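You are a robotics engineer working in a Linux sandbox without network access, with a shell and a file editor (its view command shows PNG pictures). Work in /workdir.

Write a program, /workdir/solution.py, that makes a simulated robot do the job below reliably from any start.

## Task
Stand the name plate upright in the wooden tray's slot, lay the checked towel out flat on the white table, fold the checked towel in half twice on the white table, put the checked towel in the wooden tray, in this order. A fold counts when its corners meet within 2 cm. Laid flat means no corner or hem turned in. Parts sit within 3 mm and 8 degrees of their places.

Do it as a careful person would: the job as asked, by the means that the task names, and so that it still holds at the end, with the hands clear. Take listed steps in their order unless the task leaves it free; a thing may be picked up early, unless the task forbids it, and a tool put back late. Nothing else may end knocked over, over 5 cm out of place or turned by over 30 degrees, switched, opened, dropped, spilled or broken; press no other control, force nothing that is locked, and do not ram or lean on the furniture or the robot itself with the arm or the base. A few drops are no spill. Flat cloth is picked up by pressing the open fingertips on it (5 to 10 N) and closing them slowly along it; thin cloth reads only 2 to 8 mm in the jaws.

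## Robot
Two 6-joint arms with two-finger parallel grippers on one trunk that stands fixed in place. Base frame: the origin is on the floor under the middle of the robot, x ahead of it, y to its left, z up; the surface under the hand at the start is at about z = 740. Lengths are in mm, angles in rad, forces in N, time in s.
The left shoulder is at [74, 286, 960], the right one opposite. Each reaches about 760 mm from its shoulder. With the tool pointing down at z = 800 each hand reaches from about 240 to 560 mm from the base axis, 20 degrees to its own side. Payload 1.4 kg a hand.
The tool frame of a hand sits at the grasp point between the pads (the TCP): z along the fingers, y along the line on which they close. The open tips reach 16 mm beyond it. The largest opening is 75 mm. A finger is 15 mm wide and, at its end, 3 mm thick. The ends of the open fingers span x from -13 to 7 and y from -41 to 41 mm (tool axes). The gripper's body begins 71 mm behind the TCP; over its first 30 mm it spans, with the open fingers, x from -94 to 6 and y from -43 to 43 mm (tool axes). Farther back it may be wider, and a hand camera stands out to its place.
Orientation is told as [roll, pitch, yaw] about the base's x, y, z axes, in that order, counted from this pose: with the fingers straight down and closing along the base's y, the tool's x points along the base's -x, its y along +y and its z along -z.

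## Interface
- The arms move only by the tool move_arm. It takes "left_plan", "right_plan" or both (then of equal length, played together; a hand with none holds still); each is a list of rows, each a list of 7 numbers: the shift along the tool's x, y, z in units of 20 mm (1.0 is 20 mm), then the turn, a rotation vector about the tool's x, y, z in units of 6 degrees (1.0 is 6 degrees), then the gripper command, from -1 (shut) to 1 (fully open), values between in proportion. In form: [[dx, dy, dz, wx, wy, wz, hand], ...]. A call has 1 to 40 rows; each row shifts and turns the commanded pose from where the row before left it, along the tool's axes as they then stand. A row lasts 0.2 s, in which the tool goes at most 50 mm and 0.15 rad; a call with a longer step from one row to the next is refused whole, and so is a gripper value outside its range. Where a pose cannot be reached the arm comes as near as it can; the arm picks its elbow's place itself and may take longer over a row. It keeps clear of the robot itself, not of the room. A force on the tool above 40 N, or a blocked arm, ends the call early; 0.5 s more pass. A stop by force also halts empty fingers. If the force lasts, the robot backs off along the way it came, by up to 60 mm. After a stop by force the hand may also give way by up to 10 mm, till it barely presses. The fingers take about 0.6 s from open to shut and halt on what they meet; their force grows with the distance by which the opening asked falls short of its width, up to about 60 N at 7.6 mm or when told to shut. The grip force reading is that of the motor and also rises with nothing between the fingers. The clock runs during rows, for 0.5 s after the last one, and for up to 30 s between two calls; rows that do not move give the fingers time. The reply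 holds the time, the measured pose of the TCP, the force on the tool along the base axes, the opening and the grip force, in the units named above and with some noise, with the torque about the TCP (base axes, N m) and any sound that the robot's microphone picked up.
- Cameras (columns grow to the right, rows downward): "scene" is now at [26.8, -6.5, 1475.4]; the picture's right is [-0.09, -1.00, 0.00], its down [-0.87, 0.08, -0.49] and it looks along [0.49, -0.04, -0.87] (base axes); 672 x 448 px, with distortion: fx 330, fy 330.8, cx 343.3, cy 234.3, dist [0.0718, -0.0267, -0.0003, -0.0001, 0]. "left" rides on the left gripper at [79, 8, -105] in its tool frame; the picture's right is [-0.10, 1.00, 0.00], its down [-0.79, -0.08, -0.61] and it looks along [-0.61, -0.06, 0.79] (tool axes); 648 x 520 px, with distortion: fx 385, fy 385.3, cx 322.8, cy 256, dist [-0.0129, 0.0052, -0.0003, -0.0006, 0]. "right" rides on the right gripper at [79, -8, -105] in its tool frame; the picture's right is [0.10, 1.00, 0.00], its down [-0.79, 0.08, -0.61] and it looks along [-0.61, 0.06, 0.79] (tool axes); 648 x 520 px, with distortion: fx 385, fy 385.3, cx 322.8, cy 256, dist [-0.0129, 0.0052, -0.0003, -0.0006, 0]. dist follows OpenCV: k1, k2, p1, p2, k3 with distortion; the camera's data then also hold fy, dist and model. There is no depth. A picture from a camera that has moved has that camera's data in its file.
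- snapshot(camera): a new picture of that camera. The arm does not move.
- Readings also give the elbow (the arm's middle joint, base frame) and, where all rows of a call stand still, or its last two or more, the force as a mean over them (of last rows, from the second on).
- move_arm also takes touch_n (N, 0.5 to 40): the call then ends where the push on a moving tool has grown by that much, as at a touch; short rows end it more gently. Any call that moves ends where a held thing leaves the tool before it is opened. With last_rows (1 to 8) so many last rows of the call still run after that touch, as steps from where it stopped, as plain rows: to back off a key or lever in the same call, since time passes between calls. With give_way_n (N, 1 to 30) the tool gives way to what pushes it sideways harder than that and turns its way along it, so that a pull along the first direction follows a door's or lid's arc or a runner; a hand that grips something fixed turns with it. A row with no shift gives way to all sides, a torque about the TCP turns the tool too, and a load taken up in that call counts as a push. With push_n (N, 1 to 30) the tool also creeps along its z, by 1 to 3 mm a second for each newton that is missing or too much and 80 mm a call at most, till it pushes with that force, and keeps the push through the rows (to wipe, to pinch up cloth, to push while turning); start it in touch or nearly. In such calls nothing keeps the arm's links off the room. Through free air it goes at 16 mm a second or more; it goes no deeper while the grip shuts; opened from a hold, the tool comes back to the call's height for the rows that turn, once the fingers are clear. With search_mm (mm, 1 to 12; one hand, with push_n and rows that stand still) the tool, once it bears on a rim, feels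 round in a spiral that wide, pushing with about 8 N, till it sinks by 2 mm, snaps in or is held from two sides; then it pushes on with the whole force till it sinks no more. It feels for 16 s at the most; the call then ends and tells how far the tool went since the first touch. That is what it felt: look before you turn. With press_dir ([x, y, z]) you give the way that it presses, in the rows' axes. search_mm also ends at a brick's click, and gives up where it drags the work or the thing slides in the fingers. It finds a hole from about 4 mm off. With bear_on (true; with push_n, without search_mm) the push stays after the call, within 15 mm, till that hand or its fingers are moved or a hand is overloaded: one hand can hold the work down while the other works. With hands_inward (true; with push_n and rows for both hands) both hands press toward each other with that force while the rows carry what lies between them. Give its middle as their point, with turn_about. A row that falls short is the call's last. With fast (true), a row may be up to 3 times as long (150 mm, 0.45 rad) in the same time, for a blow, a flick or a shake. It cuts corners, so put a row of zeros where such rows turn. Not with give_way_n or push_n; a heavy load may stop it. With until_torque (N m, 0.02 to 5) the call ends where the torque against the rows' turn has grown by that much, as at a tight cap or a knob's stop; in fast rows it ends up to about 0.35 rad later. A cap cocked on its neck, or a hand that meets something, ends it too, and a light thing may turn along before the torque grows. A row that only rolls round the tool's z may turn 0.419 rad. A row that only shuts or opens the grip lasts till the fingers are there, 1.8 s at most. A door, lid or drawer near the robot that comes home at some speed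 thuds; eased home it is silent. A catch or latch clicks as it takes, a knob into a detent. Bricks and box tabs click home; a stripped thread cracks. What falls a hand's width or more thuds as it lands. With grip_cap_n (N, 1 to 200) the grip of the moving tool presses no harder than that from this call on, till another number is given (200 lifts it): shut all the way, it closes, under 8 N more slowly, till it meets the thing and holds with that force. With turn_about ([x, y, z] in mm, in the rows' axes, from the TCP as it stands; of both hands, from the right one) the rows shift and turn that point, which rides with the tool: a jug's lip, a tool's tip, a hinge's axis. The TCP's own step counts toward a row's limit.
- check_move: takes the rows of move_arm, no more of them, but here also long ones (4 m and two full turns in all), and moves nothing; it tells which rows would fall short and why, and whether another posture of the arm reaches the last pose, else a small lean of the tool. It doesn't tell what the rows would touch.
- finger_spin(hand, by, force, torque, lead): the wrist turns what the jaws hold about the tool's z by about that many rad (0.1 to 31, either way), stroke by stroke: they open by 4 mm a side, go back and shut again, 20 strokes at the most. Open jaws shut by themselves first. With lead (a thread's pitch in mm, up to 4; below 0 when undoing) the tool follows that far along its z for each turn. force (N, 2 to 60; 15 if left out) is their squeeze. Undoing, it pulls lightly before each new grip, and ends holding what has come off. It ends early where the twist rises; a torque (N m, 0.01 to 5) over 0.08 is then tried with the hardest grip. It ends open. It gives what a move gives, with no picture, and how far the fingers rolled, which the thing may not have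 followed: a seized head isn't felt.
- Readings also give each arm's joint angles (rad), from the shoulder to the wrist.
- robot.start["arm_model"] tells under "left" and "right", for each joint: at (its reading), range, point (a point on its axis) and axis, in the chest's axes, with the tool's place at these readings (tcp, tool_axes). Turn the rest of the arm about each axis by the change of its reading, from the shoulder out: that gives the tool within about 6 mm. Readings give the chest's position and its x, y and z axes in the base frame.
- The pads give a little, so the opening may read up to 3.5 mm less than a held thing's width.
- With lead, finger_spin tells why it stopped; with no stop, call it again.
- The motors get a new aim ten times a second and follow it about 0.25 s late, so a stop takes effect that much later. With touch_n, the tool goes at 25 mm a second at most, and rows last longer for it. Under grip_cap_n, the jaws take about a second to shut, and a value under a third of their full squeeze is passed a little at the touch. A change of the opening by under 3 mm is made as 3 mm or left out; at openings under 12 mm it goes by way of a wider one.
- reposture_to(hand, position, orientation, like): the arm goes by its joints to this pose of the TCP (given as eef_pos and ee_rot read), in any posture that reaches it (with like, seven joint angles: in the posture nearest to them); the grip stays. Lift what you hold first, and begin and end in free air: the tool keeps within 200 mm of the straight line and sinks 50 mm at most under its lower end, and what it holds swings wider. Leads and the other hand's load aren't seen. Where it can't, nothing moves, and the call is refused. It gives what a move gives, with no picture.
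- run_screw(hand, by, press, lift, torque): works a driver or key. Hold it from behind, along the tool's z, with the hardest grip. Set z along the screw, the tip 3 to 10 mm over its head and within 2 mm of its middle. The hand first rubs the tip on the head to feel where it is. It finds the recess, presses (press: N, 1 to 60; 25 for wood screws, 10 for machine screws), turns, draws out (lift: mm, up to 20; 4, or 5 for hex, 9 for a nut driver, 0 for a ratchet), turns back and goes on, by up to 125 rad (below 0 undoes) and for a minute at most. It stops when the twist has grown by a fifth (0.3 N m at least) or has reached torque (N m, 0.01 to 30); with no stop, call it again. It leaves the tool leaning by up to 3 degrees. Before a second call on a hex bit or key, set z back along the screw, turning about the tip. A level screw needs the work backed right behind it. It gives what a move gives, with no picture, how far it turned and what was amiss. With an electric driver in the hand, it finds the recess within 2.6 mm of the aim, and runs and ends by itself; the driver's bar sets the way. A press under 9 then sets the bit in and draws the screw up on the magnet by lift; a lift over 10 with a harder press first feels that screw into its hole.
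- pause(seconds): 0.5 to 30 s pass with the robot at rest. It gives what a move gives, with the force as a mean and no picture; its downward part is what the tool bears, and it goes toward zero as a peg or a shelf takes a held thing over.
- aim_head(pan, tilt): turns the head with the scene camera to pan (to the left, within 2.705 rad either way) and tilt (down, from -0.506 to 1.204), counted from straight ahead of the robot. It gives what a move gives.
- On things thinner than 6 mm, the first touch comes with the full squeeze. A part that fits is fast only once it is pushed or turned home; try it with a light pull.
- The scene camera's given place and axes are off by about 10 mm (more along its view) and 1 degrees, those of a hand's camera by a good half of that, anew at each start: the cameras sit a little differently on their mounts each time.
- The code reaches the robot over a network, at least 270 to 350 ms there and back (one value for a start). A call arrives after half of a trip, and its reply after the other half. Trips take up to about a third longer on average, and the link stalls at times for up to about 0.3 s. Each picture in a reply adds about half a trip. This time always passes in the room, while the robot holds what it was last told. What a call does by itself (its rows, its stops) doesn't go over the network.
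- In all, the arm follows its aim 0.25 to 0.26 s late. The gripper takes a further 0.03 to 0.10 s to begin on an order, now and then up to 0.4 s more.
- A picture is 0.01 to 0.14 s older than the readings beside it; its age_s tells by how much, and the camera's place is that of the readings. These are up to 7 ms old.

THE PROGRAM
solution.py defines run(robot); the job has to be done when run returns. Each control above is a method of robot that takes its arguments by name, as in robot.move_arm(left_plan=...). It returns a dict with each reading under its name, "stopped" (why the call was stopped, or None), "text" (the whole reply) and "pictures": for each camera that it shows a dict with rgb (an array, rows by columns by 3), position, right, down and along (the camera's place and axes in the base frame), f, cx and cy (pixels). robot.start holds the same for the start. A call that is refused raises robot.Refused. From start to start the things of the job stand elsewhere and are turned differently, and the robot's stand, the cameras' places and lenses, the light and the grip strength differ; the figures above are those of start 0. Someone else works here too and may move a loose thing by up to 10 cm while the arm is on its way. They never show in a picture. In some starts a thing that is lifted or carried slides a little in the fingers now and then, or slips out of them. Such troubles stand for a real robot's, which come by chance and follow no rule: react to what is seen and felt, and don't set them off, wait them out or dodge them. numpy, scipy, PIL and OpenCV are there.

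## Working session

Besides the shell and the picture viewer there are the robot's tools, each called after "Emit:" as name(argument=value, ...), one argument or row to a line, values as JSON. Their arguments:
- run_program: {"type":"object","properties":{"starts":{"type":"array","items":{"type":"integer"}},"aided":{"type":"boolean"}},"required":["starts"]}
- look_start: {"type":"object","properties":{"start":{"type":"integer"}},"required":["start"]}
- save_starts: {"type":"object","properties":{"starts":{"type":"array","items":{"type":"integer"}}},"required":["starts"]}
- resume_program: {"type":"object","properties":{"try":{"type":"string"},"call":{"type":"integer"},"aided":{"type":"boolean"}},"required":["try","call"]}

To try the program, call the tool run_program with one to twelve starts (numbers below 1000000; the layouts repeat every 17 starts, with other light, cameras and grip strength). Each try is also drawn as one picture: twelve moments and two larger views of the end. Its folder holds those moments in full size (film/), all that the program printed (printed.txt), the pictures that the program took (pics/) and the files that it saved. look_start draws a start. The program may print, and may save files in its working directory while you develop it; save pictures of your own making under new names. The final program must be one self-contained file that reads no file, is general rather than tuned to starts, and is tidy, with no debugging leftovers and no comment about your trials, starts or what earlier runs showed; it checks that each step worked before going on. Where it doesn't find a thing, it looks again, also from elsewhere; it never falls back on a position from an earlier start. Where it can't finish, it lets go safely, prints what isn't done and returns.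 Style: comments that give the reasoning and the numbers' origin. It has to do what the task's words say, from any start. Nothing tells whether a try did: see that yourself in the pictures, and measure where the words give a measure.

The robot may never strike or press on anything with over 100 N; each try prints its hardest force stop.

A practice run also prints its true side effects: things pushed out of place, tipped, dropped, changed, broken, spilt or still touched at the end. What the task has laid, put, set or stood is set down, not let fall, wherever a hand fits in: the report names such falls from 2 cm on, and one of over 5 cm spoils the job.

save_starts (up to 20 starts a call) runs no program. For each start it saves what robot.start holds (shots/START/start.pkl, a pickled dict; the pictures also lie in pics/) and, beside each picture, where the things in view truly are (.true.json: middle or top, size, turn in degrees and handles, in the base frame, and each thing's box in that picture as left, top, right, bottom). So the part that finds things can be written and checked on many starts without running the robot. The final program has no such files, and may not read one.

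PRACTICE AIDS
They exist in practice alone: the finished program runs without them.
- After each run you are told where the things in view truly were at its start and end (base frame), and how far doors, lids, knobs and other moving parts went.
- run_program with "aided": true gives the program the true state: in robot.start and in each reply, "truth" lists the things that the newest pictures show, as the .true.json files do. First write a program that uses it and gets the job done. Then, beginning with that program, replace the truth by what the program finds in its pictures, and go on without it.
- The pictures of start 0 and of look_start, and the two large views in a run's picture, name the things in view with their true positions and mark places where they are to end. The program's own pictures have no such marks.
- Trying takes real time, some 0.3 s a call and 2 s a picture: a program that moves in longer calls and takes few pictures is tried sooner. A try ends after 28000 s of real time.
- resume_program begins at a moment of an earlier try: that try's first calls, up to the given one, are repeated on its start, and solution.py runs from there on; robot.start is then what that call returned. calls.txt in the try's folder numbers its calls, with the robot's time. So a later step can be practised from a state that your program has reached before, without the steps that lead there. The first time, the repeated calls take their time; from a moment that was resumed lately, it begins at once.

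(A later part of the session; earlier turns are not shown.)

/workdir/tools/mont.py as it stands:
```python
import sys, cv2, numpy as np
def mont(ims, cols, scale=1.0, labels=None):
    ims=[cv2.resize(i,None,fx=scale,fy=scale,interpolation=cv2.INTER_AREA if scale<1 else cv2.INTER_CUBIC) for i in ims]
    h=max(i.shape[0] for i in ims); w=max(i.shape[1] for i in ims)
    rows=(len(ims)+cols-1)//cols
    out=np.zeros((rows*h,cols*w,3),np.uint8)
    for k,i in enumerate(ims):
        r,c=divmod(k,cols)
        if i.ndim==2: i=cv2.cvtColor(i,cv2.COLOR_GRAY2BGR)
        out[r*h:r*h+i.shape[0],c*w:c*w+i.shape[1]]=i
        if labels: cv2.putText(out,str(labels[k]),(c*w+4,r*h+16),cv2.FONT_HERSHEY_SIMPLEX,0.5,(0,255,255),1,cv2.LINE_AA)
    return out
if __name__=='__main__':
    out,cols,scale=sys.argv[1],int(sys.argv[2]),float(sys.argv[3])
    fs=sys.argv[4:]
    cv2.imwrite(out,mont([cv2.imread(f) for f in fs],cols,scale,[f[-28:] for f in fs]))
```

```bash
cd /workdir && cat src/d_towel.py
```

```text
# ---------------------------------------------------------------- seeing the table and the towel

TABLE_SIZE = vec(590, 1070)       # as measured, like the towel's size
CHECK = 20.0                      # the towel is 22 by 16 checks
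TOWEL = vec(440, 320)
CLOTH_Z = TABLE_Z + 1.5
RES = 2.0                         # mm a pixel in top views, about the scene camera's resolution


def level_grid(low, high):
    x, y = np.meshgrid(np.arange(low[0], high[0], RES), np.arange(low[1], high[1], RES), indexing="ij")
    return np.stack([x, y, np.full_like(x, CLOTH_Z)], -1)


def find_table(view, tray):
    """The table top's (low, high) corners. It stands square to the robot, so each edge is a line with a
    gradient nearly all along it. The stand hides the near edge, which follows from the depth."""
    grid = level_grid((200, -1100), (1100, 1100))
    x, y = grid[:, 0, 0], grid[0, :, 1]
    red, yellow = view.hues(0.5)
    layers = [sample(image, view.project(grid)) for image in (np.log(view.rgb[..., 1] + np.float32(10)), 3 * red, 3 * yellow)]

    def edges(axis, part):
        slopes = [ndimage.gaussian_filter(layer, np.roll((2, 6), axis), order=np.roll((1, 0), axis)) for layer in layers]
        return np.percentile(np.linalg.norm(slopes, axis=0)[part], 20, axis=1 - axis)

    back = edges(0, np.s_[:, np.abs(y - tray[1] + np.sign(tray[1]) * 250) < 300]) * (np.abs(x - tray[0] - 300) < 180)
    far = x[np.argmax(back > 0.7 * back.max())]
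    sides = edges(1, (x > far - 400) & (x < far - 15))
    pairs = sides * np.interp(y + TABLE_SIZE[1], y, ndimage.maximum_filter1d(sides, 21), right=0)
    right = y[np.argmax(pairs * (np.abs(y + TABLE_SIZE[1] / 2 - tray[1]) < TABLE_SIZE[1] / 2 - 70))]
    return vec(far - TABLE_SIZE[0], right), vec(far, right + TABLE_SIZE[1])


class Top:
    """The table from above, in units of the towel's red ink; the white checks look like the table."""

    def __init__(self, view, table, tray):
        self.low = table[0] - 30
        grid = level_grid(self.low, table[1] + 30)
        self.points, pixels = grid[..., :2], view.project(grid)
        behind = view.on_level(pixels, RIM_Z + 30)
        on_tray = [(np.abs(into(tray, p)) < TRAY_HALF + (25, 8)).all(-1) for p in (grid, behind)]
        self.seen = (view.inside(pixels, 2) & (sample(view.hidden().astype(np.float32), pixels) < 0.5) &
                     (sample(view.rgb[..., 0], pixels) > 28) & ~on_tray[0] & ~on_tray[1] &
                     ((self.points > table[0] - 5) & (self.points < table[1] + 5)).all(-1))
        red = sample(view.hues(0.5)[0], pixels)
        # Against the table, log(R/G) measures 0.27 more on pink checks and 0.93 more on red ones.
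        ink = np.interp(red - np.percentile(red[self.seen], 20), (0.03, 0.27, 0.5, 0.93), (0, 1, 1.5, 2))
        self.ink = (ink * self.seen).astype(np.float32)
        self.cloth = self.outline()

    def outline(self):
        """The patch that holds the most red checks, with the white ones filled in."""
        inked = cv2.morphologyEx((self.ink > 0.7).astype(np.uint8), cv2.MORPH_OPEN, np.ones((3, 3), np.uint8))
        closed = cv2.morphologyEx(inked, cv2.MORPH_CLOSE, cv2.getStructuringElement(cv2.MORPH_ELLIPSE, (21, 21)))
        labels, _ = ndimage.label(ndimage.binary_fill_holes(closed))
        reds = np.bincount(labels.ravel(), ((self.ink > 1.6) & (labels > 0)).ravel())
        return (labels == reds.argmax()) & (reds.max() > 100)

    def share(self):
        return self.cloth.sum() * RES ** 2 / TOWEL.prod()

    def at(self, points, image=None):
        image = self.ink if image is None else image.astype(np.float32)
        return sample(image, ((points - self.low) / RES)[..., ::-1])

    def inner(self, depth):
        """The points that lie at least that deep inside the outline."""
        return self.points[cv2.distanceTransform(self.cloth.astype(np.uint8), cv2.DIST_L2, 5) * RES >= depth]

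    def bare(self, clearance):
        """The points with nothing but table that far round them."""
        free = (self.seen & ~self.cloth).astype(np.uint8)
        return self.points[cv2.distanceTransform(free, cv2.DIST_L2, 5) * RES >= clearance]

    def offset(self, other, point, guess, radius, reach):
        """Where the cloth that lies round point here lies in the other view: the shift, within reach of
        guess, and how alike the two then look (0 to 1)."""
        half, more = int(radius / RES), int(reach / RES)
        patch, window = (point + cells((-n, -n), (n + 1, n + 1)) * RES for n in (half, half + more))
        ours, weight = self.at(patch), self.at(patch, self.seen) * (np.linalg.norm(patch - point, axis=-1) < radius)
        theirs, seen = other.at(window + guess), other.at(window + guess, other.seen)
        sums = [cv2.matchTemplate(np.float32(a * seen), np.float32(b * weight), cv2.TM_CCORR)
                for a, b in ((theirs, ours), (theirs ** 2, 1), (1, ours ** 2))]
        likeness = sums[0] / np.sqrt(np.maximum(sums[1] * sums[2], 1.0))
        best = np.array(np.unravel_index(likeness.argmax(), likeness.shape))
        print("   offset", guess + (best - more) * RES, "%.2f" % likeness.max(), radius)
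        return guess + (best - more) * RES, likeness.max()

    def within(self, tip, reach):
        """The point that lies deepest in the outline within reach of tip: at a corner, on its bisector."""
        depth = cv2.distanceTransform(self.cloth.astype(np.uint8), cv2.DIST_L2, 5)
        depth[np.linalg.norm(self.points - tip, axis=-1) > reach] = 0
        return self.points.reshape(-1, 2)[depth.argmax()] if depth.max() > 0 else tip

    def ends(self, worth, count):
        """The points of the towel, 90 mm or more apart, for which worth, a function of points, is highest."""
        points, found = self.inner(1), []
        while len(points) and len(found) < count:
            found.append(points[np.argmax(worth(points))])
            points = points[np.linalg.norm(points - found[-1], axis=1) > 90]
        return found

    def extent(self, frame, low, high):
        """The box, in that frame, round all ink between low and high; None if there is next to none."""
        points = into(frame, self.points[self.cloth & (self.ink > 0.6)])
        points = points[((points > low) & (points < high)).all(1)]
        return np.percentile(points, (0.5, 99.5), axis=0) + [[-RES / 2], [RES / 2]] if len(points) > 100 else None

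    def grain(self, point):
        """The heading of the threads round point, to a quarter turn: the checks' edges run along them."""
        slopes = as_complex(np.stack(np.gradient(ndimage.gaussian_filter(self.ink, 1)), -1))
        slopes = slopes[self.seen & (np.linalg.norm(self.points - point, axis=-1) < 35)]
        return float(np.angle((np.abs(slopes) * np.exp(4j * np.angle(slopes))).sum()) / 4)

    def stripe(self, frame, low, high):
        """Where along that frame's x, to a period, the middle of an inked stripe lies between low and high."""
        points = out_of(frame, np.mgrid[low[0]:high[0]:RES, low[1]:high[1]:RES].transpose(1, 2, 0))
        seen = self.at(points, self.seen) > 0.9
        ink = (self.at(points) - (self.at(points) * seen).sum(0) / np.maximum(seen.sum(0), 1)) * seen
        return np.angle((ink * np.exp(1j * np.pi * into(frame, points)[..., 0] / CHECK)).sum()) * CHECK / np.pi

    def reds(self):
        """The middles of the red checks."""
        smooth = ndimage.gaussian_filter(self.ink, 4 / RES)
        peaks = self.points[(smooth == ndimage.maximum_filter(smooth, 9)) & (smooth > 1.35) & self.cloth]
        if not len(peaks):
            return peaks
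        around = np.mgrid[-14:15:2, -14:15:2].reshape(2, -1).T
        around = around[np.linalg.norm(around, axis=1) < 15]
        for _ in range(3):
            weights = np.clip(self.at(peaks[:, None] + around) - 1.2, 1e-3, 0.5)
            peaks = peaks + weights @ around / weights.sum(1, keepdims=True)
        return peaks

    def sheets(self, reds=None):
        """The open parts of the towel, the largest first. Each starts from two red checks, if possible with a third at a right angle."""
        reds = self.reds() if reds is None else reds
        z = as_complex(reds)
        seeds, found, used = [], [], set()
        for i, j in zip(*np.nonzero(np.abs(np.abs(z - z[:, None]) - 2 * CHECK) < 5)):
            step = z[j] - z[i]
            seeds.append((abs(abs(step) - 2 * CHECK) + min(np.abs(z - z[i] - 1j * step).min(), 8), i, np.angle(step)))
        for _, i, angle in sorted(seeds):
            if i not in used:
                found.append(Sheet(self, reds, i, angle))
                used.update(found[-1].members)
        found.sort(key=lambda sheet: -len(sheet.members))
        return [sheet for k, sheet in enumerate(found)
                if all(np.isin(sheet.members, larger.members).mean() < 0.5 for larger in found[:k])]


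def as_complex(points):
    return np.asarray(points, float) @ (1, 1j)


def cells(low, high):
    return np.mgrid[low[0]:high[0], low[1]:high[1]].transpose(1, 2, 0)


def on_towel(points):
    return ((points > 0) & (points < TOWEL)).all(-1)


Corner = namedtuple("Corner", "flaw frame")       # frame: (x, y, yaw), with the cloth in its first quadrant
CORNERS = [vec(x * TOWEL[0], y * TOWEL[1], k * np.pi / 2) for k, (x, y) in enumerate(((0, 0), (1, 0), (1, 1), (0, 1)))]
ROUND_CORNER = (cells((-1, -1), (3, 3)).reshape(-1, 2) + 0.5) * CHECK      # 3 by 3 checks and the table next to them
CLEAN = 0.36        # a corner that lies flat has a flaw of 0.05 to 0.3, one with a check missing over 0.55


class Sheet:
    """An open part of the towel, followed from red check to red check. Places on the cloth are
    counted in mm from corner 0, with x along a long hem."""

    def __init__(self, top, reds, seed, angle):
        self.top, self.turn = top, np.exp(1j * angle)
        self.members, self.on_cloth, self.on_table = [seed], np.zeros((1, 2)), reds[[seed]]
        steps = 2 * CHECK * np.array([(1, 0), (0, 1), (-1, 0), (0, -1)])
        while True:
            nexts, joined = np.unique((self.on_cloth[:, None] + steps).reshape(-1, 2), axis=0, return_counts=True)
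            misses = as_complex(reds) - as_complex(self.place(nexts))[:, None]
            back = as_complex(self.on_table)[np.linalg.norm(nexts[:, None] - self.on_cloth, axis=-1).argmin(1)]
            misses /= np.exp(1j * np.angle(back - as_complex(self.place(nexts)) + 1e-9))[:, None]
            # A ridge brings the next check nearer, but hardly takes it aside.
            gaps = np.hypot(misses.real / np.where(misses.real > 0, 2.5, 1), misses.imag) / np.minimum(joined, 1.5)[:, None]
            gaps[:, self.members] = gaps[np.isin(as_complex(nexts), as_complex(self.on_cloth))] = np.inf
            fits = gaps.min(1) < min(gaps.min() + 1.5, 5.5)       # the surest ones first
            if not fits.any():
                break
            self.members += list(gaps.argmin(1)[fits])
            self.on_cloth, self.on_table = np.vstack([self.on_cloth, nexts[fits]]), reds[self.members]
        self.find_hems()
        self.corners = [Corner(self.flaws(out_of(corner, ROUND_CORNER)), self.frames(corner[:2]) + (0, 0, corner[2]))
                        for corner in CORNERS]

    def frames(self, points):
        """Where these places of the cloth lie and how it is turned there: a rigid fit to the checks near each."""
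        m, z, q = as_complex(self.on_cloth), as_complex(self.on_table), as_complex(points)[..., None]
        squares = np.abs(q - m) ** 2
        wide, close = (np.exp((squares.min(-1, keepdims=True) - squares) / (2 * s * s)) for s in (70, 25))
        wide, close = wide / wide.sum(-1, keepdims=True), close / close.sum(-1, keepdims=True)
        turn = (wide * (z - (wide @ z)[..., None]) * np.conj(m - (wide @ m)[..., None])).sum(-1) + 20 * self.turn
        place = close @ z + turn / np.abs(turn) * (q[..., 0] - close @ m)
        return np.stack([place.real, place.imag, np.angle(turn)], -1)

    def place(self, points):
        return self.frames(points)[..., :2]

    def pattern(self, points):
        """Two sets of stripes add up to 0 (white), 1 (pink) or 2 (red)."""
        return (np.abs(wrap(points - self.on_cloth[0], 2 * CHECK)) < CHECK / 2).sum(-1)

    def find_hems(self):
        """Lays the towel's rectangle at the place that looks most like a corner and takes in most checks."""
        options = []
        for turn in np.arange(4) * np.pi / 2:
            tips = (self.on_cloth[:, None] - out_of(vec(0, 0, turn), (cells((0, 0), (2, 2)) + 0.5) * CHECK).reshape(-1, 2))
            tips = tips.reshape(-1, 2)
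            flaws = self.flaws(tips[:, None] + out_of(vec(0, 0, turn), ROUND_CORNER))
            for k in np.argsort(flaws)[:4]:
                for frame in (np.r_[tips[k], turn], np.r_[out_of(np.r_[tips[k], turn], (TOWEL[1], 0)), turn + np.pi / 2]):
                    checks = into(frame, self.on_cloth)       # in doubt, the hem that shows more is the long one
                    options.append((on_towel(checks).sum() - 30 * min(flaws[k], 0.5) - flaws[k] + np.ptp(checks[:, 0]) / 1e4, frame))
        frame = max(options, key=lambda option: option[0])[1]
        self.on_cloth, self.turn = into(frame, self.on_cloth).round(), self.turn * np.exp(1j * frame[2])

    def errors(self, points, inside, unseen=0.6):
        """How far the ink at these places is from the expected one; a check that is missing is off by 1 or 2."""
        places = self.place(points)
        return np.where(self.top.at(places, self.top.seen) > 0.5,
                        np.abs(self.top.at(places) - self.pattern(points) * inside), unseen)

    def flaws(self, points):
        """The three worst errors round a corner. The fingers often hide the outer checks, which is no flaw by itself."""
        errors = self.errors(points, ROUND_CORNER.min(1) > 0, np.where(ROUND_CORNER.max(1) < 2 * CHECK, 0.47, 0.3))
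        return np.sqrt(np.mean(np.sort(errors)[..., -3:] ** 2, -1))

    def faults(self):
        """For each of the towel's checks, whether it is not where it belongs."""
        checks = (cells((0, 0), np.int32(TOWEL / CHECK)) + 0.5) * CHECK
        return self.errors(checks, 1) > 0.6

    def insets(self, k):
        """How far from its two ends the hem that starts at corner k first lies open for three checks, on bare table."""
        count = int(TOWEL[k % 2] / CHECK)
        checks = (cells((0, -1), (count, 3)) + 0.5) * CHECK
        good = (self.errors(out_of(CORNERS[k], checks), checks[..., 1] > 0) < 0.6).all(1)
        starts = np.flatnonzero(np.convolve(good, np.ones(3), "valid") == 3)
        return CHECK * (vec(starts[0], count - 3 - starts[-1]) if len(starts) else vec(count, count))

    def scale(self):
        """How large a mm of flat cloth shows, along and across: the camera's calibration leaves about 2 percent."""
        steps, runs = self.on_cloth[:, None] - self.on_cloth, np.linalg.norm(self.on_table[:, None] - self.on_table, axis=-1)
        return vec(*(np.median(np.r_[runs[(steps == step).all(-1)] / (2 * CHECK), 1.0]) for step in 2 * CHECK * np.eye(2)))

    def slack(self):
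        """By how much the shortest of the four hems is too short: ridges take that up."""
        tips = np.array([corner.frame[:2] for corner in self.corners])
        return float(np.max(np.tile(TOWEL * self.scale(), 2) - np.linalg.norm(np.roll(tips, -1, 0) - tips, axis=1)))

    def white_corner(self):
        return int(np.argmin([self.pattern(out_of(corner, (CHECK / 2, CHECK / 2))) for corner in CORNERS]))

    def tip_ink(self, k, close, shift):
        """How much ink a close view shows at the tip of corner k, against the same piece of each hem two checks on."""
        tip, shares = cells((2, -4), (16, 5)).reshape(-1, 2) * 2 + 1.0, []
        for order in (1, -1):
            pieces = (out_of(CORNERS[k], (tip + (on, 0))[:, ::order]) for on in (0, 2 * CHECK))
            ours, usual = (close.at(self.place(piece) + shift).sum() for piece in pieces)
            shares.append(ours / max(usual, 10))
        print("   nick", k, "%.2f %.2f" % tuple(shares))
        return np.mean(shares)

    def outline(self):
        """The frame (x, y, yaw) in the middle of all that shows ink, and its size along and across the checks."""
        frame = self.frames(self.on_cloth.mean(0))
        points = into(frame, self.top.points[self.top.cloth & (self.top.ink > 0.6)])
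        low, high = np.percentile(points, (0.2, 99.8), axis=0)
        return np.r_[out_of(frame, (low + high) / 2), frame[2]], (high - low + RES) / self.scale()
```

```bash
cd /workdir && for r in 085 086 087 088 089 090 103 104 105; do echo "== $r"; grep -h "FOLD" runs/${r}_start5/log.txt | cut -c1-170; done; echo; grep -v "level\|offset\| w \[" runs/105_start5/log.txt | cut -c1-170 | head -40; ls runs/105_start5 runs/103_start5 | head -80
```

```text
== 085
#6 t370 FOLD [301.  18.] 161.0 [0. 0.] None true -303,141,1 -299,141,0 6,-90,0 0,-96,1 gaps [4, 8, 386, 383, 386, 383]
#18 t393 FOLD [301.  18.] 161.0 [0. 0.] None true -306,131,1 -303,131,0 -28,-90,0 -25,-93,6 gaps [3, 7, 359, 352, 355, 357]
#21 t396 FOLD [301.  18.] 161.0 [0. 0.] None true -308,123,1 -304,124,0 -49,-104,60 -36,-103,69 gaps [4, 16, 360, 347, 350, 358]
#24 t405 FOLD [0. 0.] 0.0 [0. 0.] None true 332,126,34 320,128,31 286,93,395 272,92,399 gaps [12, 14, 371, 367, 365, 372]
#28 t412 FOLD [0. 0.] 0.0 [0. 0.] None true 307,138,0 299,133,0 550,98,154 536,97,160 gaps [9, 15, 282, 296, 290, 288]
#32 t419 FOLD [0. 0.] 0.0 [0. 0.] None true 307,138,1 299,132,0 357,158,9 344,157,18 gaps [10, 15, 44, 64, 54, 54]
#39 t431 FOLD [370.  65.] -5.0 [213. 184.] 12 true -117,58,0 -124,53,0 -77,83,0 -87,83,1 gaps [9, 10, 38, 56, 46, 48]
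== 086
#2 t340 FOLD [426.   4.] -90.0 [434. 158.] 44 true 217,72,1 216,69,0 -217,63,0 -212,69,2 gaps [3, 8, 430, 434, 435, 429]
#6 t346 FOLD [ 428. -217.] -89.0 [0. 0.] None true -1,72,1 -2,69,0 -436,71,0 -431,77,2 gaps [3, 8, 430, 434, 435, 429]
#13 t357 FOLD [ 428. -217.] -89.0 [0. 0.] None true -59,67,70 -60,57,66 -430,71,0 -426,77,2 gaps [10, 7, 373, 376, 377, 372]
#16 t364 FOLD [0. 0.] 0.0 [0. 0.] None true 457,-176,446 452,-175,437 470,-103,35 421,-139,44 gaps [10, 61, 405, 408, 417, 395]
#19 t372 FOLD [0. 0.] 0.0 [0. 0.] None true 460,93,195 454,93,187 497,-116,0 448,-102,0 gaps [10, 50, 276, 283, 288, 270]
#24 t379 FOLD [0. 0.] 0.0 [0. 0.] None true 464,-89,15 454,-89,11 497,-116,0 447,-102,0 gaps [10, 51, 26, 51, 45, 18]
#30 t388 FOLD [496. -68.] -74.0 [266. 207.] 8 true 30,-55,5 16,-55,2 46,-12,0 18,-56,0 gaps [14, 51, 12, 52, 46, 3]
== 087
#11 t378 FOLD [303.  32.] 161.0 [0. 0.] None true -306,154,1 -302,155,0 -38,-71,0 -37,-76,3 gaps [4, 5, 354, 347, 350, 351]
#17 t390 FOLD [0. 0.] 0.0 [0. 0.] None true 305,69,15 285,65,10 277,74,418 275,79,421 gaps [21, 6, 407, 408, 404, 411]
#19 t397 FOLD [0. 0.] 0.0 [0. 0.] None true 294,80,0 282,71,0 553,74,183 551,79,186 gaps [15, 6, 317, 327, 317, 327]
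#24 t405 FOLD [0. 0.] 0.0 [0. 0.] None true 294,80,0 282,71,0 305,75,8 304,80,12 gaps [15, 6, 15, 24, 14, 26]
#32 t416 FOLD [396.   5.] -0.0 [222. 167.] 24 true -104,75,1 -116,66,0 -95,72,3 -117,77,8 gaps [15, 23, 14, 22, 9, 13]
== 088
#2 t410 FOLD [0. 0.] 0.0 [0. 0.] None true 289,77,0 278,69,0 299,72,8 302,77,13 gaps [13, 7, 18, 22, 13, 28]
#5 t413 FOLD [0. 0.] 0.0 [0. 0.] None true 287,79,0 274,70,0 274,72,3 274,78,14 gaps [15, 12, 19, 3, 15, 16]
#8 t415 FOLD [0. 0.] 0.0 [0. 0.] None true 287,80,0 275,71,0 268,72,0 271,79,3 gaps [15, 8, 16, 7, 20, 9]
== 089
#4 t392 FOLD [0. 0.] 0.0 [0. 0.] None true 268,67,15 246,63,10 238,72,418 235,77,421 gaps [22, 6, 407, 408, 404, 411]
#6 t396 FOLD [0. 0.] 0.0 [0. 0.] None true 284,81,1 271,74,0 364,76,358 362,81,362 gaps [14, 6, 369, 369, 365, 373]
#8 t399 FOLD [0. 0.] 0.0 [0. 0.] None true 293,81,0 283,73,0 493,76,277 491,82,281 gaps [12, 7, 343, 347, 341, 349]
#10 t403 FOLD [0. 0.] 0.0 [0. 0.] None true 314,83,0 305,75,0 617,75,167 614,81,170 gaps [12, 7, 344, 353, 346, 352]
#13 t409 FOLD [0. 0.] 0.0 [0. 0.] None true 314,83,0 305,75,0 370,82,61 369,87,65 gaps [12, 6, 85, 89, 82, 92]
#14 t412 FOLD [0. 0.] 0.0 [0. 0.] None true 313,82,0 304,75,0 343,78,10 345,84,15 gaps [11, 8, 35, 40, 31, 44]
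#19 t417 FOLD [0. 0.] 0.0 [0. 0.] None true 313,85,0 304,77,1 321,80,3 321,88,12 gaps [12, 12, 14, 17, 9, 23]
#21 t422 FOLD [423.   6.] -2.0 [223. 167.] 24 true -113,74,0 -121,66,1 -104,69,3 -105,77,12 gaps [12, 12, 14, 17, 9, 23]
== 090
#4 t431 FOLD [0. 0.] 0.0 [0. 0.] None true 313,85,0 304,77,1 317,79,2 317,88,4 gaps [12, 9, 6, 13, 7, 17]
#6 t433 FOLD [0. 0.] 0.0 [0. 0.] None true 313,85,1 304,77,0 315,79,3 316,89,3 gaps [12, 10, 5, 11, 6, 17]
#9 t438 FOLD [0. 0.] 0.0 [0. 0.] None true 313,84,1 304,77,0 315,79,3 316,89,5 gaps [11, 10, 7, 11, 5, 17]
#11 t441 FOLD [0. 0.] 0.0 [0. 0.] None true 313,85,1 304,78,0 315,80,3 317,90,5 gaps [11, 10, 7, 11, 5, 18]
== 103
#2 t354 FOLD [505. 131.] -139.0 [433. 160.] 44 true 224,69,2 221,69,0 -217,60,0 -212,64,2 gaps [3, 7, 436, 438, 441, 433]
#5 t361 FOLD [334. -11.] -141.0 [ -4. 156.] None true -1,75,2 -4,74,0 -442,46,0 -437,51,2 gaps [3, 7, 436, 438, 441, 433]
#16 t393 FOLD [0. 0.] 0.0 [0. 0.] None true 595,-74,175 596,-66,172 280,-48,0 302,-80,0 gaps [8, 38, 341, 360, 361, 340]
#19 t397 FOLD [286.   5.] -185.0 [ -3. 162.] None true -117,72,103 -117,64,100 1,52,0 -23,82,0 gaps [8, 38, 140, 155, 158, 138]
#25 t407 FOLD [286.   5.] -185.0 [0. 0.] None true -10,78,2 -14,69,3 5,52,0 -19,83,1 gaps [9, 39, 9, 26, 31, 14]
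#31 t425 FOLD [286.   5.] -185.0 [0. 0.] None true -2,76,0 -9,67,2 7,48,0 -17,80,1 gaps [12, 40, 14, 25, 30, 15]
#33 t430 FOLD [395.   3.] -2.0 [228. 175.] 20 true -109,-78,0 -102,-69,2 -118,-49,0 -95,-82,1 gaps [12, 40, 14, 25, 30, 15]
== 104
== 105
#5 t387 FOLD [0. 0.] 0.0 [0. 0.] None true 252,-110,386 255,-102,386 262,26,0 250,-8,4 gaps [8, 36, 395, 406, 409, 393]
#7 t391 FOLD [0. 0.] 0.0 [0. 0.] None true 369,-108,321 371,-100,321 266,27,0 277,-8,0 gaps [8, 36, 348, 360, 363, 346]
#9 t394 FOLD [0. 0.] 0.0 [0. 0.] None true 480,-93,248 481,-84,246 276,13,0 293,-20,0 gaps [9, 37, 319, 334, 338, 316]
#11 t398 FOLD [0. 0.] 0.0 [0. 0.] None true 595,-78,159 596,-71,155 277,6,0 293,-22,0 gaps [8, 32, 345, 362, 365, 343]

#2 423,-29,63 417,-23,59 709,224,0 707,218,2 | 329,89,820 w2.7 416,-22,818 w3.9
#3 405,-111,384 408,-103,383 425,-2,0 421,-8,1 | 413,13,1179 w2.3 402,-105,1129 w3.5
#4 252,-109,386 256,-101,386 276,22,0 253,-14,5 | 265,9,1183 w2.3 252,-105,1133 w3.5
#5 t387 FOLD [0. 0.] 0.0 [0. 0.] None true 252,-110,386 255,-102,386 262,26,0 250,-8,4 gaps [8, 36, 395, 406, 409, 393]
#6 369,-108,321 371,-100,321 266,27,0 277,-8,0 | 380,21,1122 w2.3 368,-103,1071 w3.5
#7 t391 FOLD [0. 0.] 0.0 [0. 0.] None true 369,-108,321 371,-100,321 266,27,0 277,-8,0 gaps [8, 36, 348, 360, 363, 346]
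#8 480,-93,248 481,-84,246 276,13,0 293,-20,0 | 489,45,1031 w2.3 480,-87,1000 w3.5
#9 t394 FOLD [0. 0.] 0.0 [0. 0.] None true 480,-93,248 481,-84,246 276,13,0 293,-20,0 gaps [9, 37, 319, 334, 338, 316]
#10 595,-78,159 596,-71,155 277,6,0 293,-22,0 | 597,70,905 w2.3 593,-69,909 w3.5
#11 t398 FOLD [0. 0.] 0.0 [0. 0.] None true 595,-78,159 596,-71,155 277,6,0 293,-22,0 gaps [8, 32, 345, 362, 365, 343]
runs/103_start5:
cal.pkl
calls.txt
film
film.png
log.txt
pics
printed.txt
s002_scene.pkl
s004_left.pkl
s005_right.pkl
s016_scene.pkl
s018_left.pkl
s019_right.pkl
s024_left.pkl
s025_right.pkl
s031_left.pkl
s033_scene.pkl
solution.py

runs/105_start5:
cal.pkl
calls.txt
film
film.png
log.txt
pics
printed.txt
s005_scene.pkl
s007_scene.pkl
s009_scene.pkl
s011_scene.pkl
solution.py
```

```bash
cd /workdir && cat tools/crop.py tools/pk.py | head -60; ls runs/105_start5/film runs/103_start5/film; python tools/pk.py tmp/a.png 2 1 runs/105_start5/s005_scene.pkl runs/103_start5/s002_scene.pkl runs/103_start5/s018_left.pkl runs/103_start5/s019_right.pkl
```

```text
"""crop.py out cols scale files: the region round the fingertips of hand pictures"""
import sys; sys.path.insert(0,'/workdir/tools')
from pk import *
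out,cols,scale=sys.argv[1],int(sys.argv[2]),float(sys.argv[3]); fs=[f for f in sys.argv[4:] if 'scene' not in f]
cv2.imwrite(out,mont([load(f)['pic']['rgb'][40:340,170:490,::-1].copy() for f in fs],cols,scale,[f[5:8]+f[-15:-4] for f in fs]))
import sys,pickle,glob,cv2,numpy as np
sys.path.insert(0,'/workdir/tools')
from mont import mont
def load(f):
    r=pickle.load(open(f,'rb')); r['pic']['rgb']=cv2.imdecode(np.frombuffer(r['png'],np.uint8),1)[:,:,::-1].copy(); return r
def thing(r,name):
    for t in r['truth'] or []:
        if t['name']==name: return t
if __name__=='__main__':
    out,cols,scale=sys.argv[1],int(sys.argv[2]),float(sys.argv[3]); fs=sys.argv[4:]
    cv2.imwrite(out,mont([load(f)['pic']['rgb'][:,:,::-1].copy() for f in fs],cols,scale,[f[5:][-34:-4] for f in fs]))
runs/103_start5/film:
00_333s.png
01_353s.png
02_353s.png
03_353s.png
04_355s.png
05_376s.png
06_376s.png
07_393s.png
08_416s.png
09_430s.png
10_430s.png
11_431s.png

runs/105_start5/film:
00_372s.png
01_372s.png
02_387s.png
03_387s.png
04_391s.png
05_391s.png
06_395s.png
07_395s.png
08_399s.png
09_399s.png
10_399s.png
11_399s.png
```

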